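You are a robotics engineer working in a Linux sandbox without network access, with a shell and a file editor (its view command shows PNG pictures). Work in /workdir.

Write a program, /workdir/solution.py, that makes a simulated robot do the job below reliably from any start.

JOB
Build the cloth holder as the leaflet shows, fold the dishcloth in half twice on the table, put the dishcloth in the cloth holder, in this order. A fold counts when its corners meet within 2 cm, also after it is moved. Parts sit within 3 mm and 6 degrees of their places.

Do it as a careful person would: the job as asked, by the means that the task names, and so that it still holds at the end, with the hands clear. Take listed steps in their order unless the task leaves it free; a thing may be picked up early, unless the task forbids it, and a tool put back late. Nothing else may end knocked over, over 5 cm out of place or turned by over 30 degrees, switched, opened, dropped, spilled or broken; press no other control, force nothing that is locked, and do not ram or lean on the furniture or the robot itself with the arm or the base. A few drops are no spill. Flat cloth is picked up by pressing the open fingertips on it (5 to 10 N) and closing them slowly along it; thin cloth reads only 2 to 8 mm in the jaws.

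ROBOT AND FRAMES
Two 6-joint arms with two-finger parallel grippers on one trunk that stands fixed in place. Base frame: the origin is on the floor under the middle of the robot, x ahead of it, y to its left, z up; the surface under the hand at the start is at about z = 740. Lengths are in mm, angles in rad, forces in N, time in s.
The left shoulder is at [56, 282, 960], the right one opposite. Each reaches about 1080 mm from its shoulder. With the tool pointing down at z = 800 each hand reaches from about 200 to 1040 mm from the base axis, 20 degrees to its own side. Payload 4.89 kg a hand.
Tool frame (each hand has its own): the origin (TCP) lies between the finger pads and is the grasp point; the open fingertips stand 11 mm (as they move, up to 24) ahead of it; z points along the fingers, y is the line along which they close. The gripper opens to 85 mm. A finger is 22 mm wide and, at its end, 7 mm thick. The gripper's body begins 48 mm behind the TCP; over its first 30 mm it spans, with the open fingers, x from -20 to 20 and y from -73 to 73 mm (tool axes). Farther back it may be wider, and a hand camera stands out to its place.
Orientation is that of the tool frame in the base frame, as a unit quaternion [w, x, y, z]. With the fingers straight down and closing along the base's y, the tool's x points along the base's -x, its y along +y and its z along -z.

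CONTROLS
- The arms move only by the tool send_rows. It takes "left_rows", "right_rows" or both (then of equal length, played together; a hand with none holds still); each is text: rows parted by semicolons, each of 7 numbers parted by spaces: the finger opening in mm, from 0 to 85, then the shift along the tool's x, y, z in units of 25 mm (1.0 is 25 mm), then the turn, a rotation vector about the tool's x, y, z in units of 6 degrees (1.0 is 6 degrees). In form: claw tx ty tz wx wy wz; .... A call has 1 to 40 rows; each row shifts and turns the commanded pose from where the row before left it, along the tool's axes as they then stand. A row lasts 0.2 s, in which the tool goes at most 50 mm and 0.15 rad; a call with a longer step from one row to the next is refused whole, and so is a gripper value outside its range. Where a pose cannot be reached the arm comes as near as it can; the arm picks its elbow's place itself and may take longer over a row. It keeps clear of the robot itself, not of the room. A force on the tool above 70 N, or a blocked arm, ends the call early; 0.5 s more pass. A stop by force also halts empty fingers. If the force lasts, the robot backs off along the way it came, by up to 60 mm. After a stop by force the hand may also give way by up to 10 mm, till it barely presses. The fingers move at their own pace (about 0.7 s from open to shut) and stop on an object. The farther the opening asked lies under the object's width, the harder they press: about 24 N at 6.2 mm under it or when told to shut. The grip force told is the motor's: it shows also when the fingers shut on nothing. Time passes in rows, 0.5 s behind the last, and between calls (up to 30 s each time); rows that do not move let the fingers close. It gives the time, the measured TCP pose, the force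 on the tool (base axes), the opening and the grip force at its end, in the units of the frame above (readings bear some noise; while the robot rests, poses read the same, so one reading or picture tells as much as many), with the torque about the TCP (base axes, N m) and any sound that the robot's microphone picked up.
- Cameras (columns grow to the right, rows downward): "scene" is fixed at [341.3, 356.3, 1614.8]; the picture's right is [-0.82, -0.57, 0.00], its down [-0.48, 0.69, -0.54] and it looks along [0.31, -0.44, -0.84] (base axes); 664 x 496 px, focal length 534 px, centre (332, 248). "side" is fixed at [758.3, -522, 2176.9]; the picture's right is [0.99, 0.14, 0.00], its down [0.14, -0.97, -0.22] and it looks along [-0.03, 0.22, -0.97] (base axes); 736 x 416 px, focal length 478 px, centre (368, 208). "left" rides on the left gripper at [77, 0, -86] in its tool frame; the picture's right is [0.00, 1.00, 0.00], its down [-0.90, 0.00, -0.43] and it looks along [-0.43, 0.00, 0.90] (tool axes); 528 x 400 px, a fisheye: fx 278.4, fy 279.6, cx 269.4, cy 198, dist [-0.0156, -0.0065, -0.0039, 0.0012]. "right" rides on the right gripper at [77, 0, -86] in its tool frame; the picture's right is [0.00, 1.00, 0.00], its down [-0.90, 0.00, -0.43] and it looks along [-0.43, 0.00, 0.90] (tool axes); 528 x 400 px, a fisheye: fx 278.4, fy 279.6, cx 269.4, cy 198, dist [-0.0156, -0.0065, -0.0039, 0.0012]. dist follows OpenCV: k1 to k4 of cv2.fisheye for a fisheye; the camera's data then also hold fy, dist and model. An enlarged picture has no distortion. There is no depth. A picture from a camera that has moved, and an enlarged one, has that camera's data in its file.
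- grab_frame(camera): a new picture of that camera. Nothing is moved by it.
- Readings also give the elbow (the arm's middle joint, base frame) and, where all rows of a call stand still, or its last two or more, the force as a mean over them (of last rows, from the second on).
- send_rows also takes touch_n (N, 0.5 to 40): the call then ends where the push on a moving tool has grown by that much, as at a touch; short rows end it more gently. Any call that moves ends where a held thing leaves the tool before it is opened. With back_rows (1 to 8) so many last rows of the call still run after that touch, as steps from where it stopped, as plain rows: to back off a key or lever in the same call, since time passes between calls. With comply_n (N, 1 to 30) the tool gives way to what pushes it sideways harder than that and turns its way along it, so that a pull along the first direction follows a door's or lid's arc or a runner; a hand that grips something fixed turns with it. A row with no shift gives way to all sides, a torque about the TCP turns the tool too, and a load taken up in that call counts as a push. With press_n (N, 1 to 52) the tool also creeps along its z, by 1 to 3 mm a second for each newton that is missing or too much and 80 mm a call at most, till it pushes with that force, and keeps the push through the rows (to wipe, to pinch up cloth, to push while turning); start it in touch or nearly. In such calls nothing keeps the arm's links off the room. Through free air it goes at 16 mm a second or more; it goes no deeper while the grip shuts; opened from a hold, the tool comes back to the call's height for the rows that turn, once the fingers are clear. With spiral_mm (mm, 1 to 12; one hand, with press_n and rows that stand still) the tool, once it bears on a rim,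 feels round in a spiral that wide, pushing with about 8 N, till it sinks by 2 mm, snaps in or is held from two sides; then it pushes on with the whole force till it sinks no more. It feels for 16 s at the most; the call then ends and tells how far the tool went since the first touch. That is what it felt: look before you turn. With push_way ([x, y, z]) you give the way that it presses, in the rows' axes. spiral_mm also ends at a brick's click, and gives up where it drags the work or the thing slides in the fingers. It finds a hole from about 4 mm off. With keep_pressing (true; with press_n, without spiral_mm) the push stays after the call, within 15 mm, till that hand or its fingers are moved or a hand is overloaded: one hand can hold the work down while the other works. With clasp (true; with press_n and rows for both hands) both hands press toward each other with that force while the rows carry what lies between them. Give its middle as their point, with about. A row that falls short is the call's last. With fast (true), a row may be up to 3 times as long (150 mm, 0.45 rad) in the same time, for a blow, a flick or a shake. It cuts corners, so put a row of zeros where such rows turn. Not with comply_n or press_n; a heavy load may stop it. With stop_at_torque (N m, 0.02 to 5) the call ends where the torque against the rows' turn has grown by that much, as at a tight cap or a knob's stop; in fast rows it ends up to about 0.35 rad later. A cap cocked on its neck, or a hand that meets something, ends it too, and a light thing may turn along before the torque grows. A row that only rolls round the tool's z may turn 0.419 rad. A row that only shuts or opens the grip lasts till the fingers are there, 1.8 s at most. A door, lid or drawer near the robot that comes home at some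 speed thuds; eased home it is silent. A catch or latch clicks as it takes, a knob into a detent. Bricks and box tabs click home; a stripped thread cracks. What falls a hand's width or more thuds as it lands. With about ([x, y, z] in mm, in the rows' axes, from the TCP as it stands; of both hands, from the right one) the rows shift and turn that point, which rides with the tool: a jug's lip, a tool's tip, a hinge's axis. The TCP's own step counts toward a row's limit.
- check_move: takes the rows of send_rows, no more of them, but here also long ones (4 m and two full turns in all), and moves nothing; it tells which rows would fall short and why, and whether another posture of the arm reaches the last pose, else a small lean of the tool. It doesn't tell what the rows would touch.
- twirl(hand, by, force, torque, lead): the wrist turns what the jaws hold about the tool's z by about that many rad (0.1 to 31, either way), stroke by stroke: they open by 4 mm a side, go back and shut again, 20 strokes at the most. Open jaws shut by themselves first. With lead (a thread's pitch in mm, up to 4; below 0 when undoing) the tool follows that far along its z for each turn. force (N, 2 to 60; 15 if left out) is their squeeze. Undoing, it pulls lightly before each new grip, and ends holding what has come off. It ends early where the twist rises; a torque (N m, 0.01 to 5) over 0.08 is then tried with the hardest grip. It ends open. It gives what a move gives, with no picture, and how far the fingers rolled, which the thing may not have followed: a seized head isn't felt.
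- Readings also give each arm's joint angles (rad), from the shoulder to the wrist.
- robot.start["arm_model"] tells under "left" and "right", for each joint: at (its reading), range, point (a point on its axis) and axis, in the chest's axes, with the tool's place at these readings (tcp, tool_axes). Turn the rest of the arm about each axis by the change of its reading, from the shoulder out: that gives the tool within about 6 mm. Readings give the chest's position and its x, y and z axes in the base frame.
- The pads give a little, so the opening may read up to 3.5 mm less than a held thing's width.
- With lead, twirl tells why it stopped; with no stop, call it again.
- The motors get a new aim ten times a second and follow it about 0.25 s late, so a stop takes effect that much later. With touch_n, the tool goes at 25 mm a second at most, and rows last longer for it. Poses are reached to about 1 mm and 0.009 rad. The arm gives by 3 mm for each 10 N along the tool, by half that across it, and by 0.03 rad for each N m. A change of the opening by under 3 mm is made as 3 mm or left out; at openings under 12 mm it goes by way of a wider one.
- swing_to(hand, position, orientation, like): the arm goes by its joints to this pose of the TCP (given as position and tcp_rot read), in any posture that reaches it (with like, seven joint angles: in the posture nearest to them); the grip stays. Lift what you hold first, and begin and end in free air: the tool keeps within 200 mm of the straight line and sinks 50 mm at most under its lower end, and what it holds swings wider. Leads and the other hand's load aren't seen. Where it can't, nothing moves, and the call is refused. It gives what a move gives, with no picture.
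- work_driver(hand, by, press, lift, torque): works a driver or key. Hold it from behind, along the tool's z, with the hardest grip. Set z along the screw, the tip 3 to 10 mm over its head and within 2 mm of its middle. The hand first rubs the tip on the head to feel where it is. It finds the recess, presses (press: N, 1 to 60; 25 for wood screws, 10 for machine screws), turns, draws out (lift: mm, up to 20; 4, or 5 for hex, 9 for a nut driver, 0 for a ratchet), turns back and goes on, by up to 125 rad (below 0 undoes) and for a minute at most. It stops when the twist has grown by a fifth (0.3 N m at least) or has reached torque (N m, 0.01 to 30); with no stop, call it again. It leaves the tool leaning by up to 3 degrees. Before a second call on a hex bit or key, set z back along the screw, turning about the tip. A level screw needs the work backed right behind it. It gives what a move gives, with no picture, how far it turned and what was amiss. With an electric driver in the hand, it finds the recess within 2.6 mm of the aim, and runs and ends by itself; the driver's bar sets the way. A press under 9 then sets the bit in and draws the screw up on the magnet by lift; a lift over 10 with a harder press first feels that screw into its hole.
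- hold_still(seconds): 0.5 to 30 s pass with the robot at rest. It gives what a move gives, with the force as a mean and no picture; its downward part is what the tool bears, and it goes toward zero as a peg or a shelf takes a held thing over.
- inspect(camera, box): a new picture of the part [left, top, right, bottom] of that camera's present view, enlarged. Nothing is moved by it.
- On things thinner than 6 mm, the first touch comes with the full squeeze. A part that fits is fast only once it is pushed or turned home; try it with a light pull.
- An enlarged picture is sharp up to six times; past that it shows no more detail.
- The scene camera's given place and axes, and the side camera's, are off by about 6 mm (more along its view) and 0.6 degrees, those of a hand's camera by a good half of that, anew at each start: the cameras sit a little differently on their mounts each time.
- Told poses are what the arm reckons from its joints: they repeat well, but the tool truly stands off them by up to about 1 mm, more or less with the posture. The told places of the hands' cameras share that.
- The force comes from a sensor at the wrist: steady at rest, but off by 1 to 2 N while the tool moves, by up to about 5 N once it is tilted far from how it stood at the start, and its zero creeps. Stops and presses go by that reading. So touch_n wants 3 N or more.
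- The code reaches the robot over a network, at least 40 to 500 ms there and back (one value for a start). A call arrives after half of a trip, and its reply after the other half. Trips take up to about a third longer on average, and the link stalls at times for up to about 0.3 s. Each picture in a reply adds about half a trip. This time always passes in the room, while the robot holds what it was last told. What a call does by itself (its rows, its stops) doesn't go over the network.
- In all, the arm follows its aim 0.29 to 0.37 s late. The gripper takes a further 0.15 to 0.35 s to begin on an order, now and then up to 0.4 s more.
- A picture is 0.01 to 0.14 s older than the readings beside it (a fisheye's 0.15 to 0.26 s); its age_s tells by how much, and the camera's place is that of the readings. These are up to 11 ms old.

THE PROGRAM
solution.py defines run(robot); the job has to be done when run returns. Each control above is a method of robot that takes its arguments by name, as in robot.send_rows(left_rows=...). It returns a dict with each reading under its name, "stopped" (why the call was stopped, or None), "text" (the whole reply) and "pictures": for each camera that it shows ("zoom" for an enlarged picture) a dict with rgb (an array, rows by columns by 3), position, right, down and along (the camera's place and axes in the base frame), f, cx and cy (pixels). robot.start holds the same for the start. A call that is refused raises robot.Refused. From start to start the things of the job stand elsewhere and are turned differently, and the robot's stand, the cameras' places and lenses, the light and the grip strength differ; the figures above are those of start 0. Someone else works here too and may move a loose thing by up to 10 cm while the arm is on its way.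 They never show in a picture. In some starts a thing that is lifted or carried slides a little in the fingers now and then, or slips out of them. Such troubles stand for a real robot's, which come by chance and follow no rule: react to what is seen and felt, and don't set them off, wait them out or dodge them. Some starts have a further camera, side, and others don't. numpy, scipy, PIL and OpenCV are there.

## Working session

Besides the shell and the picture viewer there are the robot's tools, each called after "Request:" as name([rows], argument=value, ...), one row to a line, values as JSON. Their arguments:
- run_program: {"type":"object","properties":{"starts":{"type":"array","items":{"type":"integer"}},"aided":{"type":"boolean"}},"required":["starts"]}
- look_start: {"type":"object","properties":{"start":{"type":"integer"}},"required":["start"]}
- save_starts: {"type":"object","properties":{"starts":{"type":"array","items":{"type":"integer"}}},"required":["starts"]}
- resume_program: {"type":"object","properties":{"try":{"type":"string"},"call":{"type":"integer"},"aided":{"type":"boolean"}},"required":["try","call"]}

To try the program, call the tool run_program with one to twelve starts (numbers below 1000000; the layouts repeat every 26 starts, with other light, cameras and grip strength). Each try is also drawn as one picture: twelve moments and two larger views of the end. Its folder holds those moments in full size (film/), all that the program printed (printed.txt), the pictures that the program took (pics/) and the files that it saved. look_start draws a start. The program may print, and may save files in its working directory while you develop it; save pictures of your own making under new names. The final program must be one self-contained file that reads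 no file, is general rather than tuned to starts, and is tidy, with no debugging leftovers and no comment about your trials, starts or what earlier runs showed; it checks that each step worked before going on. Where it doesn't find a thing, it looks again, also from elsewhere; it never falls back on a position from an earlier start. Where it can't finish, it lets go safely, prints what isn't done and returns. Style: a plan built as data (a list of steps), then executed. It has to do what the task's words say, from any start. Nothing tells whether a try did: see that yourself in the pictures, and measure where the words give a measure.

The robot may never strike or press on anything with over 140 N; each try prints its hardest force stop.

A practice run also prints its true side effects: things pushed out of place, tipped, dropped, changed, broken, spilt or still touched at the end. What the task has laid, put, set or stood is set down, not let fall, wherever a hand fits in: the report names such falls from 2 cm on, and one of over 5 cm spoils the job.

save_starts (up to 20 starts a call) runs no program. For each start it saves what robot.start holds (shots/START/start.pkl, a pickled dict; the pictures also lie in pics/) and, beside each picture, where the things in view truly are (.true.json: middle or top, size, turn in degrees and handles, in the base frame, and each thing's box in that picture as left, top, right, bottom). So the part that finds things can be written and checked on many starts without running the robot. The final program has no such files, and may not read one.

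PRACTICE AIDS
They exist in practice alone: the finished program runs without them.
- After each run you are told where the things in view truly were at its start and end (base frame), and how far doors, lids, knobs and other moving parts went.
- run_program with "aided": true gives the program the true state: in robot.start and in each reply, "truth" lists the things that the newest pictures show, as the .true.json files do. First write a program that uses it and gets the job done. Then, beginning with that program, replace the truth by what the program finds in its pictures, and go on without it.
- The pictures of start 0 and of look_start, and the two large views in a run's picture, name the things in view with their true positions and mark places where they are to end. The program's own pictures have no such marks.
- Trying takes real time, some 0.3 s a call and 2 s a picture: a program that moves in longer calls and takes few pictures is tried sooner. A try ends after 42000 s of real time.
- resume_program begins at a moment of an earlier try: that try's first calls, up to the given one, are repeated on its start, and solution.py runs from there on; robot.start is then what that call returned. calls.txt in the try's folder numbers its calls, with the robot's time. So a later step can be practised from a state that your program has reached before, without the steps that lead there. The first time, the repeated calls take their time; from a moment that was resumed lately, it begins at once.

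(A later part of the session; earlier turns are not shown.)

```bash
cd /workdir && sed -n 45,85p dev/src/b_vision.py; cat dev/tap.py dev/hook.py dev/ed.py dev/lg.py dev/sm.py dev/cl.py dev/res.py dev/shim.py dev/nobuild.py dev/fast.py
```

```text
def rail_edges(eye):
    """A rail's outline as seen from the eye; the origin is the middle of its top and x runs along it."""
    edges = []
    for sign in (-1, 1):
        edges.append(segment((-90, 7 * sign, -1), (90, 7 * sign, -1), (0, sign, 0), TEAL, 24))
        edges.append(arc((SOCKET * sign, 0, -0.2), 10.5, TEAL, 20, np.arccos(sign) - 2.2, 4.4))
    edges = np.vstack(edges)
    facing = np.sum((eye - edges[:, :3]) * edges[:, 3:6], axis=1) > 0
    edges[facing, 2] = -BAR - edges[facing, 2]
    return np.vstack([edges] + [arc((SOCKET * sign, 0, 0), -6.2, LIGHT, 10) for sign in (-1, 1)])


def post_edges(eye):
    """A post's outline as seen from the eye; the origin is its thick end and z runs along it."""
    front = bearing(eye)
    edges = []
    for side in (heading(front + np.pi / 2), heading(front - np.pi / 2)):
        edges.append(segment(4.5 * side + 46 * UP, 4.5 * side + 65 * UP, side, ANY, 5))
        edges.append(segment(7 * side + 14 * UP, 7 * side + 38 * UP, side, ANY, 4))
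    edges.append(arc(POST_LENGTH * UP, 3.0, LIGHT, 14))
    edges.append(arc(POST_THICK * UP, 6.8, LIGHT, 16, front - 2.2, 4.4))
    return np.vstack(edges)


def lying_post_edges(eye):
    """The outline of a lying post from above; the origin is its thick end and x runs along it."""
    edges = [segment((0.8, -4, 3), (0.8, 4, 3), (-1, 0, 0), ANY, 4),
             segment((67.2, -2, 2), (67.2, 2, 2), (1, 0, 0), ANY, 3)]
    across = unit(np.cross(eye, (1, 0, 0)))
    for side in (across, -across):
        edges.append(segment(6.5 * side + (3, 0, 0), 6.5 * side + (38, 0, 0), side, ANY, 10))
        edges.append(segment(4.2 * side + (43, 0, 0), 4.2 * side + (65, 0, 0), side, ANY, 8))
    return np.vstack(edges)


class Part:
    """A rigid part's pose; play is how far a fit may shift and turn it along and about its own axes."""

    def __init__(self, edges, position, axes, play):


# ---- dev-only logging
import pickle as _pk, time as _tm
np.set_printoptions(precision=1, suppress=True, linewidth=200)
class Tap:
    def __init__(s, robot):
        s._r=robot; s.start=robot.start; s.Refused=robot.Refused; s._f=open('log.pkl','wb'); s.n=0; s.truth=robot.start.get('truth'); s.tag=''; s._t=_tm.time()
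        s._put('start',{},robot.start)
    def _put(s,name,k,o):
        d={a:b for a,b in o.items() if a!='pictures'}
        d['pictures']={c:{a:b for a,b in p.items() if a!='rgb'} for c,p in (o.get('pictures') or {}).items()}
        _pk.dump(dict(n=s.n,name=name,args=k,reply=d,tag=s.tag,wall=_tm.time()-s._t),s._f); s._f.flush()
    def note(s,tag,data):
        _pk.dump(dict(n=s.n,name='note',tag=tag,data=data),s._f); s._f.flush()
    def true(s,name): return [t for t in (s.truth or []) if t['name']==name and 'centre' in t]
    def __getattr__(s,name):
        f=getattr(s._r,name)
        def g(**k):
            o=f(**k); s.n+=1; s._put(name,k,o)
            if o.get('truth'): s.truth=o['truth']
            return o
        return g

_run=run; _carry=carry_out; _fit=fit; _T=None
def carry_out(bench,name,*a):
    _T.tag=name
    r=bench.arms.robot; bench.arms.robot=None; fv=bench.arms.first_view
    try: _T.note('state',_pk.dumps(_plain(bench)))
    finally: bench.arms.robot=r
    return _carry(bench,name,*a)
def _plain(b):
    a=b.arms
    return dict(edge=b.edge,board=b.board,base=b.base and (b.base.position,b.base.yaw),home=b.home and (b.home.position,b.home.yaw),cloth=b.cloth and b.cloth.outline,mount=a.mount,white=a.white,claw=a.claw,filled=b.filled,railed=b.railed,camera=a.camera,shoulder=a.shoulder,
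        extra={k:v for k,v in vars(b).items() if k in('corners','stack','folds')})
def fit(parts,views,*a,**k):
    before=[p.position.copy() for p in parts]
    _fit(parts,views,*a,**k)
    import sys
    for p,b in zip(parts,before): _T.note('fit',dict(by=sys._getframe(1).f_code.co_name,kind=p.edges.__name__,pos=p.position,axes=p.axes,sup=p.support,moved=p.position-b))
def run(robot):
    global _T
    _T=Tap(robot); _run(_T); _T.tag='end'; _T.hold_still(seconds=0.5); print('wall',round(_tm.time()-_T._t))
_find_cloth=find_cloth
def find_cloth(views,middle,half):
    s=_find_cloth(views,middle,half)
    _T.note('cloth',dict(corners=s and s.corners,middle=middle,mount=views[0].mount.copy(),folds=None))
    return s
def sub(f,a,b,n=1):
    f=f if '/' in f else __import__('glob').glob('/workdir/dev/src/'+f+'*')[0]
    s=open(f).read(); assert s.count(a)>=1,(f,a); assert n==0 or s.count(a)==1,('many',f,a); open(f,'w').write(s.replace(a,b))
import pickle,glob,cv2,numpy as np,sys,os
from scipy.spatial.transform import Rotation
np.set_printoptions(precision=1, suppress=True, linewidth=220)
def load(run):
    if not os.path.isdir(run): run=sorted(glob.glob(f'/workdir/runs/*{run}'))[-1]
    out=[]
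    with open(run+'/log.pkl','rb') as f:
        while True:
            try: e=pickle.load(f)
            except EOFError: break
            e['run']=run; out.append(e)
    F=sorted((f for f in glob.glob(run+'/pics/*.png') if not os.path.basename(f).startswith('000_')),key=lambda f:int(os.path.basename(f).split('_')[0]))
    P=[e for e in out if e['name'] in('inspect','grab_frame')]
    for e,f in zip(P[::-1],F[::-1]): e['file']=f
    return out
def pic(e,cam=None):
    P=e['reply']['pictures']; cam=cam or next(iter(P))
    return dict(P[cam],rgb=cv2.imread(e.get('file') or f"{e['run']}/pics/000_{cam}.png")[...,::-1].copy())
def pics(L,tag=None,cam=None): return [e for e in L if e['name'] in('inspect','grab_frame') and (tag is None or e['tag']==tag) and (cam is None or e['args']['camera']==cam)]
def true(e,name): return [t for t in e['reply'].get('truth') or [] if t['name']==name and 'centre' in t]
def pose(e,h):
    r=e['reply']; w,x,y,z=r[h+'_tcp_rot']; return np.array(r[h+'_position']),Rotation.from_quat([x,y,z,w]).as_matrix()
def extra(r): return {k:v for k,v in r.items() if not k.startswith(('left_','right_','chest','left joints','right joints','stopped in','stops so far')) and k not in('text','truth','pictures','time_s','arm_model') and v is not None}
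def events(L,lo=0,hi=1e9,allc=False):
    last={}
    for e in L:
        if e['name']=='note': continue
        r=e['reply']; ch=[]
        for t in r.get('truth') or []:
            if 'centre' not in t: continue
            k=(t['name'],tuple(t['centre']),t.get('yaw'),t.get('tilt'))
            if k not in last and e['n']>0: ch.append(f"{t['name'].split()[-1]}{[int(v) for v in t['centre']]} y{t.get('yaw')} t{t.get('tilt')}")
            last[k]=1
        if lo<=e['n']<=hi and (ch or allc or r.get('stopped')):
            hs=[h for h in('left','right') if h+'_rows' in e['args']]
            s=' '.join(f"{h[0]}{np.array(r[h+'_position'])} w{r[h+'_width']} F{np.array(r[h+'_wrist_force'])}" for h in hs if h+'_position' in r)
            x=extra(r) if e['name']=='send_rows' else ''
            print(e['n'],e['tag'][:18],e['name'][:4],r.get('time_s'),s,'|',*ch,str(x)[:260] if x else '')
if __name__=='__main__':
    a=sys.argv; events(load(a[1]),int(a[2]) if len(a)>2 else 0,int(a[3]) if len(a)>3 else 1e9,len(a)>4)
from lg import *
for run in sys.argv[1:]:
    L=load(run); print('==',run); C=[e for e in L if e['name']!='note']
    tags=list(dict.fromkeys(e['tag'] for e in C))
    print(' '.join(f"{t.split()[-2][:2] if ' ' in t else ''}{t.split()[-1][:4] if t else ''}:{[e['n'] for e in C if e['tag']==t][0]}@{[e['wall'] for e in C if e['tag']==t][0]:.0f}" for t in tags))
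    print('holder',[ (e['n'],[int(v) for v in t['centre'][:2]],int(t['yaw'])+90) for e,p in zip(C[1:],C) for t in true(e,'cloth holder') for q in true(p,'cloth holder') if np.abs(np.subtract(t['centre'],q['centre'])).max()>1.5])
    print('spirals',[(e['n'],e['args']['spiral_mm']) for e in C if 'spiral_mm' in e['args']],'maxF',max((round(np.linalg.norm(e['reply'][h+'_wrist_force'])),e['n']) for e in C if 'left_width' in e['reply'] for h in('left','right')))
    S={}
    for e in L:
        if e['name']!='note': last=e
        elif e['tag']=='fit':
            d=e['data']; nm,off={'base_edges':('cloth holder',(0,0,0)),'rail_edges':('holder rail',(0,0,-7)),'post_edges':('corner post',(0,0,34)),'lying_post_edges':('corner post',(34,0,0))}[d['kind']]
            P=d['pos']+d['axes']@off; T=true(last,nm); err=min((P-t['centre'] for t in T),key=np.linalg.norm) if T else np.full(3,np.nan)
            S.setdefault(d['by'],[]).append([d['sup'],*err])
    for k,v in S.items():
        v=np.array(v); print(f"  {k:22s} n{len(v)} sup {v[:,0].min():.2f} {np.median(v[:,0]):.2f}", 'err med',np.nanmedian(v[:,1:],0),'max',np.nanmax(abs(v[:,1:]),0)) if not np.isnan(v[:,1]).all() else print(f"  {k:22s} n{len(v)} sup {v[:,0].min():.2f} {np.median(v[:,0]):.2f}")
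from lg import *
def own(e):
    t=true(e,'dishcloth'); return np.array(t[0]['own_corners']) if t else None
def fmt(C): return ' '.join('(%d,%d,%d)'%tuple(c-(0,0,740)) for c in np.round(C))
if __name__=='__main__':
  for run in sys.argv[1:]:
    L=load(run); print('==',run); last=None; C=None
    for e in L:
        if e['name']=='note':
            if e['tag']=='cloth' and e['data']['corners'] is not None and on: print('     seen',fmt(e['data']['corners']))
            continue
        on=e['tag'].startswith(('fold','lay','end')); r=e['reply']; C=own(e)
        if not on: last=C; continue
        hs=[h for h in('left','right') if h+'_rows' in e['args']]
        if C is not None and (last is None or np.abs(C-last).max()>1.5) or (r.get('stopped') and 'as much' not in r['stopped']):
            print(e['n'],' '.join('%s(%d,%d,%d)w%.1f'%(h[0],*(np.array(r[h+'_position'])-(0,0,740)),r[h+'_width']) for h in hs),'|',fmt(C) if C is not None else '',r.get('stopped') if 'as much' not in (r.get('stopped') or 'as much') else '')
            last=C
import sys,subprocess; sys.path.insert(0,'/workdir/dev')
from lg import *
L=load(sys.argv[1]); step=sys.argv[2]
for i,e in enumerate(L):
    if e['name']=='note' and e['tag']=='state' and next(x for x in L[i:] if x['name']!='note')['tag'].startswith(step): break
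else: raise SystemExit('no step')
s=L[0]['reply']; s={k:v for k,v in s.items() if k not in('truth','text')}
open('/workdir/dev/shim.py','w').write(f'''
_S=_pk.loads({e['data']!r}); _START=_pk.loads({pickle.dumps(s)!r})
PLAN[:]=PLAN[[p[0].startswith({step!r}) for p in PLAN].index(True):]
_Bench=Bench
def Bench(robot):
    for p in _START['pictures'].values(): p['rgb']=np.zeros((400,528,3))
    robot.start=_START; b=_Bench(robot); a=b.arms; a.reading=robot.hold_still(seconds=0.5)
    b.edge,b.board,b.filled,b.railed=_S['edge'],_S['board'],_S['filled'],_S['railed']
    b.base=base_part(*_S['base']); b.cloth=Sheet(_S['cloth']); a.mount,a.white,a.claw=_S['mount'],_S['white'],_S['claw']
    b.home=base_goal(b)
    vars(b).update(_S['extra'])
    if _S.get('home'): b.home=base_part(*_S['home'])
    return b
''')
subprocess.run(['/workdir/dev/mk.sh','dev/shim.py',*sys.argv[3:]])
print('resume',os.path.basename(e['run']),'call',e['n'])

_S=_pk.loads(b'\x80\x04\x95\x19p\x00\x00\x00\x00\x00\x00}\x94(\x8c\x04edge\x94\x8c\x16numpy._core.multiarray\x94\x8c\x06scalar\x94\x93\x94\x8c\x05numpy\x94\x8c\x05dtype\x94\x93\x94\x8c\x02f8\x94\x89\x88\x87\x94R\x94(K\x03\x8c\x01<\x94NNNJ\xff\xff\xff\xffJ\xff\xff\xff\xffK\x00t\x94bC\x08\x84\x9f\x9bx=\xb5{@\x94\x86\x94R\x94\x8c\x05board\x94h\x02\x8c\x0c_reconstruct\x94\x93\x94h\x05\x8c\x07ndarray\x94\x93\x94K\x00\x85\x94C\x01b\x94\x87\x94R\x94(K\x01K\x03\x85\x94h\n\x89C\x18\xf3\x18\xad\x07\x84(\x84@\xf1\xf7\x0e\x9b\x04\\\x7f\xc0\x00\x00\x00\x00\x00H\x87@\x94t\x94b\x8c\x04base\x94h\x12h\x14K\x00\x85\x94h\x16\x87\x94R\x94(K\x01K\x03\x85\x94h\n\x89C\x18\xa1\xda\xf7dx\xf9\x82@f\xbd\xc5\xb05\xbfW@\x00\x00\x00\x00\x00\x90\x87@\x94t\x94bh\x04h\nC\x08O\xe8\xaa$\xde\xac\xb7?\x94\x86\x94R\x94\x86\x94\x8c\x05cloth\x94h\x12h\x14K\x00\x85\x94h\x16\x87\x94R\x94(K\x01Mz\x04K\x03\x86\x94h\n\x89Bpk\x00\x00\x84\x9f\x9bx=E\x7f@\x0e~n\xe2\xf5\x8cs\xc0\x00\x00\x00\x00\x00H\x87@\x84\x9f\x9bx=U\x7f@\x0e~n\xe2\xf5\x9cs\xc0\x00\x00\x00\x00\x00H\x87@\x84\x9f\x9bx=U\x7f@\x0e~n\xe2\xf5\xacs\xc0\x00\x00\x00\x00\x00H\x87@\x84\x9f\x9bx=U\x7f@\x0e~n\xe2\xf5\xbcs\xc0\x00\x00\x00\x00\x00H\x87@\x84\x9f\x9bx=e\x7f@\x0e~n\xe2\xf5\xccs\xc0\x00\x00\x00\x00\x00H\x87@\x84\x9f\x9bx=e\x7f@\x0e~n\xe2\xf5\xdcs\xc0\x00\x00\x00\x00\x00H\x87@\x84\x9f\x9bx=u\x7f@\x0e~n\xe2\xf5\xecs\xc0\x00\x00\x00\x00\x00H\x87@\x84\x9f\x9bx=\x85\x7f@\x0e~n\xe2\xf5\xfcs\xc0\x00\x00\x00\x00\x00H\x87@\x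84\x9f\x9bx=\x95\x7f@\x0e~n\xe2\xf5\xfcs\xc0\x00\x00\x00\x00\x00H\x87@\x84\x9f\x9bx=\xa5\x7f@\x0e~n\xe2\xf5\xfcs\xc0\x00\x00\x00\x00\x00H\x87@\x84\x9f\x9bx=\xb5\x7f@\x0e~n\xe2\xf5\x0ct\xc0\x00\x00\x00\x00\x00H\x87@\x84\x9f\x9bx=\xc5\x7f@\x0e~n\xe2\xf5\x0ct\xc0\x00\x00\x00\x00\x00H\x87@\x84\x9f\x9bx=\xd5\x7f@\x0e~n\xe2\xf5\x0ct\xc0\x00\x00\x00\x00\x00H\x87@\x84\x9f\x9bx=\xe5\x7f@\x0e~n\xe2\xf5\x0ct\xc0\x00\x00\x00\x00\x00H\x87@\x84\x9f\x9bx=\xf5\x7f@\x0e~n\xe2\xf5\x0ct\xc0\x00\x00\x00\x00\x00H\x87@\xc2\xcfM\xbc\x9e\x02\x80@\x0e~n\xe2\xf5\x0ct\xc0\x00\x00\x00\x00\x00H\x87@\xc2\xcfM\xbc\x9e\n\x80@\x0e~n\xe2\xf5\x0ct\xc0\x00\x00\x00\x00\x00H\x87@\xc2\xcfM\xbc\x9e\x12\x80@\x0e~n\xe2\xf5\x0ct\xc0\x00\x00\x00\x00\x00H\x87@\xc2\xcfM\xbc\x9e\x1a\x80@\x0e~n\xe2\xf5\x0ct\xc0\x00\x00\x00\x00\x00H\x87@\xc2\xcfM\xbc\x9e"\x80@\x0e~n\xe2\xf5\x0ct\xc0\x00\x00\x00\x00\x00H\x87@\xc2\xcfM\xbc\x9e*\x80@\x0e~n\xe2\xf5\x0ct\xc0\x00\x00\x00\x00\x00H\x87@\xc2\xcfM\xbc\x9e2\x80@\x0e~n\xe2\xf5\x0ct\xc0\x00\x00\x00\x00\x00H\x87@\xc2\xcfM\xbc\x9e:\x80@\x0e~n\xe2\xf5\x0ct\xc0\x00\x00\x00\x00\x00H\x87@\xc2\xcfM\xbc\x9eB\x80@\x0e~n\xe2\xf5\xfcs\xc0\x00\x00\x00\x00\x00H\x87@\xc2\xcfM\xbc\x9eJ\x80@\x0e~n\xe2\xf5\xfcs\xc0\x00\x00\x00\x00\x00H\x87@\xc2\xcfM\xbc\x9eR\x80@\x0e~n\xe2\xf5\xfcs\xc0\x00\x00\x00\x00\x00H\x87@\xc2\xcfM\xbc\x9eZ\x80@\x0e~n\xe2\xf5\xfcs\xc0\x00\x00\x00\x00\x00H\x87@\xc2\xcfM\xbc\x9eb\x80@\x0e~n\xe2\xf5\xfcs\xc0\x00\x00\x00\x00\x00H\x87@\xc2\xcfM\xbc\x9ej\x80@\x0e~n\xe2\xf5\xfcs\xc0\x00\x00\x00\x00\x00H\x87@\xc2\xcfM\xbc\x9er\x80@\x0e~n\xe2\xf5\xfcs\xc0\x00\x00\x00\x00\x00H\x87@\xc2\xcfM\xbc\x9ez\x80@\x0e~n\xe2\xf5\xfcs\xc0\x00\x00\x00\x00\x00H\x87@\xc2\xcfM\xbc\x9e\x82\x80@\x0e~n\xe2\xf5\xfcs\xc0\x00\x00\x00\x00\x00H\x87@\xc2\xcfM\xbc\x9e\x8a\x80@\x0e~n\xe2\xf5\xfcs\xc0\x00\x00\x00\x00\x00H\x87@\xc2\xcfM\xbc\x9e\x92\x80@\x0e~n\xe2\xf5\xfcs\xc0\x00\x00\x00\x00\x00H\x87@\xc2\xcfM\xbc\x9e\x9a\x80@\x0e~n\xe2\xf5\xfcs\xc0\x00\x00\x00\x00\x00H\x87@\xc2\xcfM\xbc\x9e\xa2\x80@\x0e~n\xe2\xf5\xfcs\xc0\x00\x00\x00\x00\x00H\x87@\xc2\xcfM\xbc\x9e\xaa\x80@\x0e~n\xe2\xf5\xfcs\xc0\x00\x00\x00\x00\x00H\x87@\xc2\xcfM\xbc\x9e\xb2\x80@\x0e~n\xe2\xf5\xfcs\xc0\x00\x00\x00\x00\x00H\x87@\xc2\xcfM\xbc\x9e\xba\x80@\x0e~n\xe2\xf5\xfcs\xc0\x00\x00\x00\x00\x00H\x87@\xc2\xcfM\xbc\x9e\xc2\x80@\x0e~n\xe2\xf5\x0ct\xc0\x00\x00\x00\x00\x00H\x87@\xc2\xcfM\xbc\x9e\xca\x80@\x0e~n\xe2\xf5\x0ct\xc0\x00\x00\x00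\x00\x00H\x87@\xc2\xcfM\xbc\x9e\xd2\x80@\x0e~n\xe2\xf5\x0ct\xc0\x00\x00\x00\x00\x00H\x87@\xc2\xcfM\xbc\x9e\xda\x80@\x0e~n\xe2\xf5\x0ct\xc0\x00\x00\x00\x00\x00H\x87@\xc2\xcfM\xbc\x9e\xe2\x80@\x< truncated 80858 characters >0\x00\x00\x00H\x87@\x84\x9f\x9bx=e\x7f@\x0e~n\xe2\xf5\xacr\xc0\x00\x00\x00\x00\x00H\x87@\x84\x9f\x9bx=e\x7f@\x0e~n\xe2\xf5\xbcr\xc0\x00\x00\x00\x00\x00H\x87@\x84\x9f\x9bx=e\x7f@\x0e~n\xe2\xf5\xccr\xc0\x00\x00\x00\x00\x00H\x87@\x84\x9f\x9bx=e\x7f@\x0e~n\xe2\xf5\xdcr\xc0\x00\x00\x00\x00\x00H\x87@\x84\x9f\x9bx=U\x7f@\x0e~n\xe2\xf5\xecr\xc0\x00\x00\x00\x00\x00H\x87@\x84\x9f\x9bx=U\x7f@\x0e~n\xe2\xf5\xfcr\xc0\x00\x00\x00\x00\x00H\x87@\x84\x9f\x9bx=U\x7f@\x0e~n\xe2\xf5\x0cs\xc0\x00\x00\x00\x00\x00H\x87@\x84\x9f\x9bx=U\x7f@\x0e~n\xe2\xf5\x1cs\xc0\x00\x00\x00\x00\x00H\x87@\x84\x9f\x9bx=E\x7f@\x0e~n\xe2\xf5,s\xc0\x00\x00\x00\x00\x00H\x87@\x84\x9f\x9bx=E\x7f@\x0e~n\xe2\xf5<s\xc0\x00\x00\x00\x00\x00H\x87@\x84\x9f\x9bx=E\x7f@\x0e~n\xe2\xf5Ls\xc0\x00\x00\x00\x00\x00H\x87@\x84\x9f\x9bx=E\x7f@\x0e~n\xe2\xf5\\s\xc0\x00\x00\x00\x00\x00H\x87@\x84\x9f\x9bx=E\x7f@\x0e~n\xe2\xf5ls\xc0\x00\x00\x00\x00\x00H\x87@\x84\x9f\x9bx=E\x7f@\x0e~n\xe2\xf5|s\xc0\x00\x00\x00\x00\x00H\x87@\x94t\x94b\x8c\x05mount\x94}\x94(\x8c\x04left\x94h\x12h\x14K\x00\x85\x94h\x16\x87\x94R\x94(K\x01K\x06\x85\x94h\n\x89C0\x00\x00\x00\x00\x00\x00\x00\x00\x00\x00\x00\x00\x00\x00\x00\x00\x00\x00\x00\x00\x00\x00\x00\x00\x00\x00\x00\x00\x00\x00\x00\x00\x00\x00\x00\x00\x00\x00\x00\x00\x00\x00\x00\x00\x00\x00\x00\x00\x94t\x94b\x8c\x05right\x94h\x12h\x14K\x00\x85\x94h\x16\x87\x94R\x94(K\x01K\x06\x85\x94h\n\x89C0\x00\x00\x00\x00\x00\x00\x00\x00\x00\x00\x00\x00\x00\x00\x00\x00\x00\x00\x00\x00\x00\x00\x00\x00\x00\x00\x00\x00\x00\x00\x00\x00\x00\x00\x00\x00\x00\x00\x00\x00\x00\x00\x00\x00\x00\x00\x00\x00\x94t\x94bu\x8c\x05white\x94}\x94(h0h\x12h\x14K\x00\x85\x94h\x16\x87\x94R\x94(K\x01K\x03\x85\x94h\x07\x8c\x02f4\x94\x89\x88\x87\x94R\x94(K\x03h\x0bNNNJ\xff\xff\xff\xffJ\xff\xff\xff\xffK\x00t\x94b\x89C\x0c\x00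 \x13C\x00\xf0\x0bC\x00\xe0\xf0B\x94t\x94bh7h\x12h\x14K\x00\x85\x94h\x16\x87\x94R\x94(K\x01K\x03\x85\x94hF\x89C\x0c\x00K\x08C\x00\xb8\x00C\x00\x00\xdeB\x94t\x94bu\x8c\x04claw\x94}\x94(h0G@U@\x00\x00\x00\x00\x00h7G@U@\x00\x00\x00\x00\x00u\x8c\x06filled\x94\x8f\x94\x8c\x06railed\x94\x8f\x94\x8c\x06camera\x94}\x94(h0h\x12h\x14K\x00\x85\x94h\x16\x87\x94R\x94(K\x01K\x03\x85\x94h\n\x89C\x18CD\xd0\xf3L&S@\xfaV@\xd4fM\xeb\xbf`ffff\x86U\xc0\x94t\x94bh\x12h\x14K\x00\x85\x94h\x16\x87\x94R\x94(K\x01K\x03K\x03\x86\x94h\n\x89CH\x80 \x07^o\x93X\xbf-\xe6\xff\xef\xdc\xe7\xec\xbf7[w\xae(s\xdb\xbfB\n->\x05\x00\xf0?\xab\x10\xa3,ZFM\xbf9`\xbfp\x02\xa1W\xbf\x92\xcb\x7fH\xbf}M?\x17HP\xfc\x18s\xdb\xbf\xf2A\xcff\xd5\xe7\xec?\x94t\x94b\x86\x94h7h\x12h\x14K\x00\x85\x94h\x16\x87\x94R\x94(K\x01K\x03\x85\x94h\n\x89C\x18\x98\x99\x99\x99\x99\xf9R@\x00\x00\x00\x00\x00\x00\x00\x00hfffffU\xc0\x94t\x94bh\x12h\x14K\x00\x85\x94h\x16\x87\x94R\x94(K\x01K\x03K\x03\x86\x94h\n\x89CH\xfa~j\xbct\x93X\xbf\xb6\xf3\xfd\xd4x\xe9\xec\xbf\xca2\xc4\xb1.n\xdb\xbf\x00\x00\x00\x00\x00\x00\xf0?\xfc\xa9\xf1\xd2MbP\xbf\xc7\xba\xb8\x8d\x06\xf0V\xbf-C\x1c\xeb\xe26J?\xca2\xc4\xb1.n\xdb\xbf\xb6\xf3\xfd\xd4x\xe9\xec?\x94t\x94b\x86\x94u\x8c\x08shoulder\x94}\x94(h0h\x12h\x14K\x00\x85\x94h\x16\x87\x94R\x94(K\x01K\x03\x85\x94h\n\x89C\x1833333\xf3M@fffff>z@33333\xff\x8d@\x94t\x94bh7h\x12h\x14K\x00\x85\x94h\x16\x87\x94R\x94(K\x01K\x03\x85\x94h\n\x89C\x1833333\xf3M@\x9a\x99\x99\x99\x99Az\xc033333\xff\x8d@\x94t\x94bu\x8c\x05extra\x94}\x94\x8c\x05folds\x94K\x00su.'); _START=_pk.loads(b'\x80\x04\x95\xac\x10\x00\x00\x00\x00\x00\x00}\x94(\x8c\x07stopped\x94N\x8c\x06time_s\x94G\x00\x00\x00\x00\x00\x00\x00\x00\x8c\rleft_position\x94]\x94(G@\x82\x0f33333G@`p\x00\x00\x00\x00\x00G@\x8f\xb0\x00\x00\x00\x00\x00e\x8c\x0cleft_tcp_rot\x94]\x94(G\x00\x00\x00\x00\x00\x00\x00\x00G?PbM\xd2\xf1\xa9\xfcG?\xf0\x00\x00\x00\x00\x00\x00G\x00\x00\x00\x00\x00\x00\x00\x00e\x8c\x10left_wrist_force\x94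]\x94(G\x00\x00\x00\x00\x00\x00\x00\x00G\x00\x00\x00\x00\x00\x00\x00\x00G\x00\x00\x00\x00\x00\x00\x00\x00e\x8c\x0eleft_ft_torque\x94]\x94(G\x00\x00\x00\x00\x00\x00\x00\x00G\x00\x00\x00\x00\x00\x00\x00\x00G\x00\x00\x00\x00\x00\x00\x00\x00e\x8c\nleft_width\x94G@UFfffff\x8c\x11left_finger_force\x94G\x00\x00\x00\x00\x00\x00\x00\x00\x8c\x11left_joint angles\x94]\x94(G?\xd1\xdb"\xd0\xe5`BG?\xcf|\xed\x91hr\xb0G\x00\x00\x00\x00\x00\x00\x00\x00G?\xfa\x00\x00\x00\x00\x00\x00G?\xfd\xef\x9d\xb2-\x0eVG?\xf9"\xd0\xe5`A\x89G?\xd1\xdb"\xd0\xe5`Be\x8c\nleft_elbow\x94]\x94(G@c\x99\x99\x99\x99\x99\x9aG@x\x0c\xcc\xcc\xcc\xcc\xcdG@\x95o\x99\x99\x99\x99\x9ae\x8c\x0eright_position\x94]\x94(G@\x83\x12fffffG\xc0s \x00\x00\x00\x00\x00G@\x8f\xd4\xcc\xcc\xcc\xcc\xcde\x8c\rright_tcp_rot\x94]\x94(G\x00\x00\x00\x00\x00\x00\x00\x00G\x00\x00\x00\x00\x00\x00\x00\x00G?\xf0\x00\x00\x00\x00\x00\x00G\x00\x00\x00\x00\x00\x00\x00\x00e\x8c\x11right_wrist_force\x94]\x94(G\x00\x00\x00\x00\x00\x00\x00\x00G\x00\x00\x00\x00\x00\x00\x00\x00G\x00\x00\x00\x00\x00\x00\x00\x00e\x8c\x0fright_ft_torque\x94]\x94(G\x00\x00\x00\x00\x00\x00\x00\x00G\x00\x00\x00\x00\x00\x00\x00\x00G\x00\x00\x00\x00\x00\x00\x00\x00e\x8c\x0bright_width\x94G@UFfffff\x8c\x12right_finger_force\x94G?\xb9\x99\x99\x99\x99\x99\x9a\x8c\x12right_joint angles\x94]\x94(G\xbf\xa2\xf1\xa9\xfb\xe7l\x8bG?\xc5\xe3S\xf7\xce\xd9\x17G\x00\x00\x00\x00\x00\x00\x00\x00G?\xfbO\xdf;dZ\x1dG?\xfe\x04\x18\x93t\xbcjG?\xf9"\xd0\xe5`A\x89G\xbf\xa2\xf1\xa9\xfb\xe7l\x8be\x8c\x0bright_elbow\x94]\x94(G@`\x80\x00\x00\x00\x00\x00G\xc0z\x00\x00\x00\x00\x00\x00G@\x95\x8b\x99\x99\x99\x99\x9ae\x8c\x0echest position\x94]\x94(G\xbf\xb9\x99\x99\x99\x99\x99\x9aG\xbf\xb9\x99\x99\x99\x99\x99\x9aG@\x8d\xff33333e\x8c\nchest axes\x94]\x94(]\x94(G?\xf0\x00\x00\x00\x00\x00\x00G\x00\x00\x00\x00\x00\x00\x00\x00G\x00\x00\x00\x00\x00\x00\x00\x00e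]\x94(G\x00\x00\x00\x00\x00\x00\x00\x00G?\xf0\x00\x00\x00\x00\x00\x00G\x00\x00\x00\x00\x00\x00\x00\x00e]\x94(G\x00\x00\x00\x00\x00\x00\x00\x00G\x00\x00\x00\x00\x00\x00\x00\x00G?\xf0\x00\x00\x00\x00\x00\x00ee\x8c\tarm_model\x94}\x94(\x8c\x04left\x94}\x94(\x8c\x02at\x94]\x94(G?\xd1\xea\xb3g\xa0\xf9\tG?\xcfn\xd6wpy\xe6G\x00\x00\x00\x00\x00\x00\x00\x00G?\xfa\x02u%F\n\xa6G?\xfd\xee$5inYG?\xf9!Bo\xe7\x18\xa8G?\xd1\xd6\xb6Z\x9a\x80Ie\x8c\x05range\x94]\x94(]\x94(G\xc0\x07\xbc\x89\xf4\n(xG@\x07\xbc\x89\xf4\n(xe]\x94(G\xbf\xfa\x87i\xec,\xe4eG?\xffF\xbc\xe8S;\x10e]\x94(G\x00\x00\x00\x00\x00\x00\x00\x00G\x00\x00\x00\x00\x00\x00\x00\x00e]\x94(G?\xa1\xdf\xb98\x9bR\x00G@\x06\xe6\x12\x83\x90B\xd9e]\x94(G\xbf\xf2nC\xaay\xbb\xaeG@\x13\x0f\x1a\x9f\xbev\xc9e]\x94(G\xc0\x07\xbc\x89\xf4\n(xG@\x07\xbc\x89\xf4\n(xe]\x94(G\xc0\x08oD\x91)\x88\x90G@\x08oD\x91)\x88\x90ee\x8c\x05point\x94]\x94(]\x94(G@N\x00\x00\x00\x00\x00\x00G@z@\x00\x00\x00\x00\x00G\x00\x00\x00\x00\x00\x00\x00\x00e]\x94(G@5\xe6fffffG@q\xf6fffffG\x00\x00\x00\x00\x00\x00\x00\x00e]\x94(G@5\xe6fffffG@q\xf6fffffG\x00\x00\x00\x00\x00\x00\x00\x00e]\x94(G@c\xac\xcc\xcc\xcc\xcc\xcdG@x\x0b33333G@y\xc4\xcc\xcc\xcc\xcc\xcde]\x94(G@\x80)\x99\x99\x99\x99\x9aG@q\x94\xcc\xcc\xcc\xcc\xcdG@r\x8333333e]\x94(G@~!\x99\x99\x99\x99\x9aG@c\xe6fffffG@r\x8333333e]\x94(G@\x82\x11\x99\x99\x99\x99\x9aG@`s33333G@h\x86fffffee\x8c\x04axis\x94]\x94(]\x94(G\x00\x00\x00\x00\x00\x00\x00\x00G\x00\x00\x00\x00\x00\x00\x00\x00G\xbf\xf0\x00\x00\x00\x00\x00\x00e]\x94(G?\xd1\xae\xe61\xf8\xa0\x90G?\xee\xc1T\xc9\x85\xf0oG\x00\x00\x00\x00\x00\x00\x00\x00e]\x94(G\x00\x00\x00\x00\x00\x00\x00\x00G\x00\x00\x00\x00\x00\x00\x00\x00G\x00\x00\x00\x00\x00\x00\x00\x00e]\x94(G?\xd1\xae\xe61\xf8\xa0\x90G?\xee\xc1T\xc9\x85\xf0oG\x00\x00\x00\x00\x00\x00\x00\x00e]\x94(G\xbf\xd1\xae\xe61\xf8\xa0\x90G\xbf\xee\xc1T\xc9\x85\xf0oG\x00\x00\x00\x00\x00\x00\x00\x00e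]\x94(G?\xee\xc1T\xc9\x85\xf0oG\xbf\xd1\xae\xe61\xf8\xa0\x90G\xbfC\xa9*0U2ae]\x94(G?C\xa9*0U2aG\x00\x00\x00\x00\x00\x00\x00\x00G?\xf0\x00\x00\x00\x00\x00\x00ee\x8c\x06slides\x94]\x94(\x89\x89\x89\x89\x89\x89\x89e\x8c\x03tcp\x94]\x94(G@\x82\x10\xcc\xcc\xcc\xcc\xcdG@`s33333G@K\x0c\xcc\xcc\xcc\xcc\xcde\x8c\ttool_axes\x94]\x94(]\x94(G\xbf\xf0\x00\x00\x00\x00\x00\x00G?S\xa9*0U2aG?C\xa9*0U2ae]\x94(G?S\xa9*0U2aG?\xf0\x00\x00\x00\x00\x00\x00G\x00\x00\x00\x00\x00\x00\x00\x00e]\x94(G\xbfC\xa9*0U2aG\x00\x00\x00\x00\x00\x00\x00\x00G\xbf\xf0\x00\x00\x00\x00\x00\x00eeu\x8c\x05right\x94}\x94(h*]\x94(G\xbf\xa2\x95\xe9\xe1\xb0\x89\xa0G?\xc5\xd9+\x7f\xe0\x8a\xf0G\x00\x00\x00\x00\x00\x00\x00\x00G?\xfbMt\x92y\x13\xe8G?\xfe\x05\xbc\x01\xa3n/G?\xf9!\xff.H\xe8\xa7G\xbf\xa2\xf1\xa9\xfb\xe7l\x8beh,]\x94(]\x94(G\xc0\x07\xbc\x89\xf4\n(xG@\x07\xbc\x89\xf4\n(xe]\x94(G\xbf\xfa\x87i\xec,\xe4eG?\xffF\xbc\xe8S;\x10e]\x94(G\x00\x00\x00\x00\x00\x00\x00\x00G\x00\x00\x00\x00\x00\x00\x00\x00e]\x94(G?\xa1\xdf\xb98\x9bR\x00G@\x06\xe6\x12\x83\x90B\xd9e]\x94(G\xbf\xf2nC\xaay\xbb\xaeG@\x13\x0f\x1a\x9f\xbev\xc9e]\x94(G\xc0\x07\xbc\x89\xf4\n(xG@\x07\xbc\x89\xf4\n(xe]\x94(G\xc0\x08oD\x91)\x88\x90G@\x08oD\x91)\x88\x90eeh5]\x94(]\x94(G@N\x00\x00\x00\x00\x00\x00G\xc0z@\x00\x00\x00\x00\x00G\x00\x00\x00\x00\x00\x00\x00\x00e]\x94(G@P@\x00\x00\x00\x00\x00G\xc0q\xa1\x99\x99\x99\x99\x9aG\x00\x00\x00\x00\x00\x00\x00\x00e]\x94(G@P@\x00\x00\x00\x00\x00G\xc0q\xa1\x99\x99\x99\x99\x9aG\x00\x00\x00\x00\x00\x00\x00\x00e]\x94(G@`\x8c\xcc\xcc\xcc\xcc\xcdG\xc0y\xf9\x99\x99\x99\x99\x9aG@z,\xcc\xcc\xcc\xcc\xcde]\x94(G@\x7f\x9efffffG\xc0z\xd333333G@r\xc9\x99\x99\x99\x99\x9ae]\x94(G@\x7f\xe8\x00\x00\x00\x00\x00G\xc0r\xe4\xcc\xcc\xcc\xcc\xcdG@r\xc9\x99\x99\x99\x99\x9ae]\x94(G@\x83\x1333333G\xc0s\x1efffffG@i\x10\x00\x00\x00\x00\x00eeh>]\x94(]\x94(G\x00\x00\x00\x00\x00\x00\x00\x00G\x00\x00\x00\x00\x00\x00\x00\x00G?\xf0\x00\x00\x00\x00\x00\x00e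]\x94(G?\xa2\x95\xe9\xe1\xb0\x89\xa0G?\xef\xfaC\xfe\\\x91\xd1G\x00\x00\x00\x00\x00\x00\x00\x00e]\x94(G\x00\x00\x00\x00\x00\x00\x00\x00G\x00\x00\x00\x00\x00\x00\x00\x00G\x00\x00\x00\x00\x00\x00\x00\x00e]\x94(G?\xa2\x95\xe9\xe1\xb0\x89\xa0G?\xef\xfaC\xfe\\\x91\xd1G\x00\x00\x00\x00\x00\x00\x00\x00e]\x94(G\xbf\xa2\x95\xe9\xe1\xb0\x89\xa0G\xbf\xef\xfaC\xfe\\\x91\xd1G\x00\x00\x00\x00\x00\x00\x00\x00e]\x94(G\xbf\xef\xfaC\xfe\\\x91\xd1G?\xa2\x95\xe9\xe1\xb0\x89\xa0G?J6\xe2\xeb\x1cC-e]\x94(G\xbfJ6\xe2\xeb\x1cC-G\x00\x00\x00\x00\x00\x00\x00\x00G\xbf\xf0\x00\x00\x00\x00\x00\x00eehG]\x94(\x89\x89\x89\x89\x89\x89\x89ehI]\x94(G@\x83\x12fffffG\xc0s\x1efffffG@M@\x00\x00\x00\x00\x00ehK]\x94(]\x94(G\xbf\xf0\x00\x00\x00\x00\x00\x00G\xbfJ6\xe2\xeb\x1cC-G?J6\xe2\xeb\x1cC-e]\x94(G\xbfJ6\xe2\xeb\x1cC-G?\xf0\x00\x00\x00\x00\x00\x00G\x00\x00\x00\x00\x00\x00\x00\x00e]\x94(G\xbfJ6\xe2\xeb\x1cC-G\x00\x00\x00\x00\x00\x00\x00\x00G\xbf\xf0\x00\x00\x00\x00\x00\x00eeuu\x8c\x08pictures\x94}\x94(\x8c\x05scene\x94}\x94(\x8c\x08position\x94\x8c\x16numpy._core.multiarray\x94\x8c\x0c_reconstruct\x94\x93\x94\x8c\x05numpy\x94\x8c\x07ndarray\x94\x93\x94K\x00\x85\x94C\x01b\x94\x87\x94R\x94(K\x01K\x03\x85\x94hy\x8c\x05dtype\x94\x93\x94\x8c\x02f8\x94\x89\x88\x87\x94R\x94(K\x03\x8c\x01<\x94NNNJ\xff\xff\xff\xffJ\xff\xff\xff\xffK\x00t\x94b\x89C\x183333333@33333s[@fffffD\x98@\x94t\x94b\x8c\x05right\x94hxh{K\x00\x85\x94h}\x87\x94R\x94(K\x01K\x03\x85\x94h\x85\x89C\x18C\x1c\xeb\xe26\x1a\xe0\xbf\x9d\x80&\xc2\x86\xa7\xeb\xbf\x00\x00\x00\x00\x00\x00\x00\x00\x94t\x94b\x8c\x04down\x94hxh{K\x00\x85\x94h}\x87\x94R\x94(K\x01K\x03\x85\x94h\x85\x89C\x18\xed\x9e<,\xd4\x9a\xe4\xbf<N\xd1\x91\\\xfe\xd7?\x10z6\xab>W\xe5\xbf\x94t\x94b\x8c\x05along\x94hxh{K\x00\x85\x94h}\x87\x94R\x94(K\x01K\x03\x85\x94h\x85\x89C\x18\xe2\xe9\x95\xb2\x0cq\xe2?\nh"lxz\xd5\xbf\xb9\xfc\x87\xf4\xdb\xd7\xe7\xbf\x94t\x94b\x8c\x01f\x94G@\x81zfffff\x8c\x02cx\x94G@t\xc0\x00\x00\x00\x00\x00\x8c\x02cy\x94G@o\x00\x00\x00\x00\x00\x00\x8c\x05age_s\x94G?\x9d\xb2-\x0eV\x04\x19uhP}\x94(\x8c\x08position\x94hxh{K\x00\x85\x94h}\x87\x94R\x94(K\x01K\x03\x85\x94h\x85\x89C\x1833333\xb3\x80@\x00\x00\x00\x00\x00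 s\xc0\xcd\xcc\xcc\xcc\xcc@\x91@\x94t\x94b\x8c\x05right\x94hxh{K\x00\x85\x94h}\x87\x94R\x94(K\x01K\x03\x85\x94h\x85\x89C\x18\xfa~j\xbct\x93X?\x00\x00\x00\x00\x00\x00\xf0?-C\x1c\xeb\xe26J\xbf\x94t\x94b\x8c\x04down\x94hxh{K\x00\x85\x94h}\x87\x94R\x94(K\x01K\x03\x85\x94h\x85\x89C\x18\xb6\xf3\xfd\xd4x\xe9\xec?\xfc\xa9\xf1\xd2MbP\xbf\xca2\xc4\xb1.n\xdb?\x94t\x94b\x8c\x05along\x94hxh{K\x00\x85\x94h}\x87\x94R\x94(K\x01K\x03\x85\x94h\x85\x89C\x18\xca2\xc4\xb1.n\xdb?\xc7\xba\xb8\x8d\x06\xf0V\xbf\xb6\xf3\xfd\xd4x\xe9\xec\xbf\x94t\x94bh\x9fG@qffffff\x8c\x02cx\x94G@p\xd6fffff\x8c\x02cy\x94G@h\xc0\x00\x00\x00\x00\x00\x8c\x02fy\x94G@qy\x99\x99\x99\x99\x9a\x8c\x04dist\x94hxh{K\x00\x85\x94h}\x87\x94R\x94(K\x01K\x04\x85\x94h\x85\x89C \xdeq\x8a\x8e\xe4\xf2\x8f\xbf9\xb4\xc8v\xbe\x9fz\xbf\xdeq\x8a\x8e\xe4\xf2o\xbfa2U0*\xa9S?\x94t\x94b\x8c\x05model\x94\x8c\x07fisheye\x94\x8c\x05age_s\x94G?\xc8Q\xeb\x85\x1e\xb8Ruh(}\x94(\x8c\x08position\x94hxh{K\x00\x85\x94h}\x87\x94R\x94(K\x01K\x03\x85\x94h\x85\x89C\x18\xcd\xcc\xcc\xcc\xccT\x7f@\x9a\x99\x99\x99\x99Y`@fffff0\x91@\x94t\x94b\x8c\x05right\x94hxh{K\x00\x85\x94h}\x87\x94R\x94(K\x01K\x03\x85\x94h\x85\x89C\x18y\xe9&1\x08\xacl?\x00\x00\x00\x00\x00\x00\xf0?\x92\xcb\x7fH\xbf}M\xbf\x94t\x94b\x8c\x04down\x94hxh{K\x00\x85\x94h}\x87\x94R\x94(K\x01K\x03\x85\x94h\x85\x89C\x18\xf2A\xcff\xd5\xe7\xec?\xae\xd8_vO\x1ef\xbf\x17HP\xfc\x18s\xdb?\x94t\x94b\x8c\x05along\x94hxh{K\x00\x85\x94h}\x87\x94R\x94(K\x01K\x03\x85\x94h\x85\x89C\x18\x17HP\xfc\x18s\xdb?HP\xfc\x18s\xd7b\xbf\xf2A\xcff\xd5\xe7\xec\xbf\x94t\x94bh\x9fG@qffffff\x8c\x02cx\x94G@p\xd6fffff\x8c\x02cy\x94G@h\xc0\x00\x00\x00\x00\x00\x8c\x02fy\x94G@qy\x99\x99\x99\x99\x9a\x8c\x04dist\x94hxh{K\x00\x85\x94h}\x87\x94R\x94(K\x01K\x04\x85\x94h\x85\x89C \xdeq\x8a\x8e\xe4\xf2\x8f\xbf9\xb4\xc8v\xbe\x9fz\xbf\xdeq\x8a\x8e\xe4\xf2o\xbfa2U0*\xa9S?\x94t\x94b\x8c\x05model\x94\x8c\x07fisheye\x94\x8c\x05age_s\x94G?\xc8\x10bM\xd2\xf1\xaau\x8c\x04side\x94}\x94(\x8c\x08position\x94hxh{K\x00\x85\x94h}\x87\x94R\x94(K\x01K\x03\x85\x94h\x85\x89C\x18\x00\x00\x00\x00\x00@\x8c@\x9a\x99\x99\x99\x99\x89r\xc0\x9a\x99\x99\x99\x99\xad\x9c@\x94t\x94b\x8c\x05right\x94hxh{K\x00\x85\x94h}\x87\x94R\x94(K\x01K\x03\x85\x94h\x85\x89C\x18\xa5N@\x13a\xc3\xc3?\x04V\x0e-\xb2\x9d\xef?\x00\x00\x00\x00\x00\x00\x00\x00\x94t\x94b\x8c\x04down\x94hxh{K\x00\x85\x94h}\x87\x94R\x94(K\x01K\x03\x85\x94h\x85\x89C\x18\xde\x02\t\x8a\x1fc\xee?\xad\xfa\\m\x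c5\xfe\xc2\xbf\xcc\xee\xc9\xc3B\xad\xd1\xbf\x94t\x94b\x8c\x05along\x94hxh{K\x00\x85\x94h}\x87\x94R\x94(K\x01K\x03\x85\x94h\x85\x89C\x18\x81\x04\xc5\x8f1w\xd1\xbf\xe4\x83\x9e\xcd\xaa\xcf\xa5?o\xf0\x85\xc9T\xc1\xee\xbf\x94t\x94bh\x9fG@~@\x00\x00\x00\x00\x00\x8c\x02cx\x94G@w\x00\x00\x00\x00\x00\x00\x8c\x02cy\x94G@j\x00\x00\x00\x00\x00\x00\x8c\x05age_s\x94G?\x94z\xe1G\xae\x14{uuu.')
PLAN[:]=PLAN[[p[0].startswith('slide') for p in PLAN].index(True):]
_Bench=Bench
def Bench(robot):
    for p in _START['pictures'].values(): p['rgb']=np.zeros((400,528,3))
    robot.start=_START; b=_Bench(robot); a=b.arms; a.reading=robot.hold_still(seconds=0.5)
    b.edge,b.board,b.filled,b.railed=_S['edge'],_S['board'],_S['filled'],_S['railed']
    b.base=base_part(*_S['base']); b.cloth=Sheet(_S['cloth']); a.mount,a.white,a.claw=_S['mount'],_S['white'],_S['claw']
    b.home=base_goal(b)
    vars(b).update(_S['extra'])
    if _S.get('home'): b.home=base_part(*_S['home'])
    return b

PLAN[:]=[s for s in PLAN if s[1] not in (fit_post,fit_rail)]

PLAN[:]=[s for s in PLAN if s[1] not in (fit_post,fit_rail,stow_cloth) and s[2:]!=('left',)]
```

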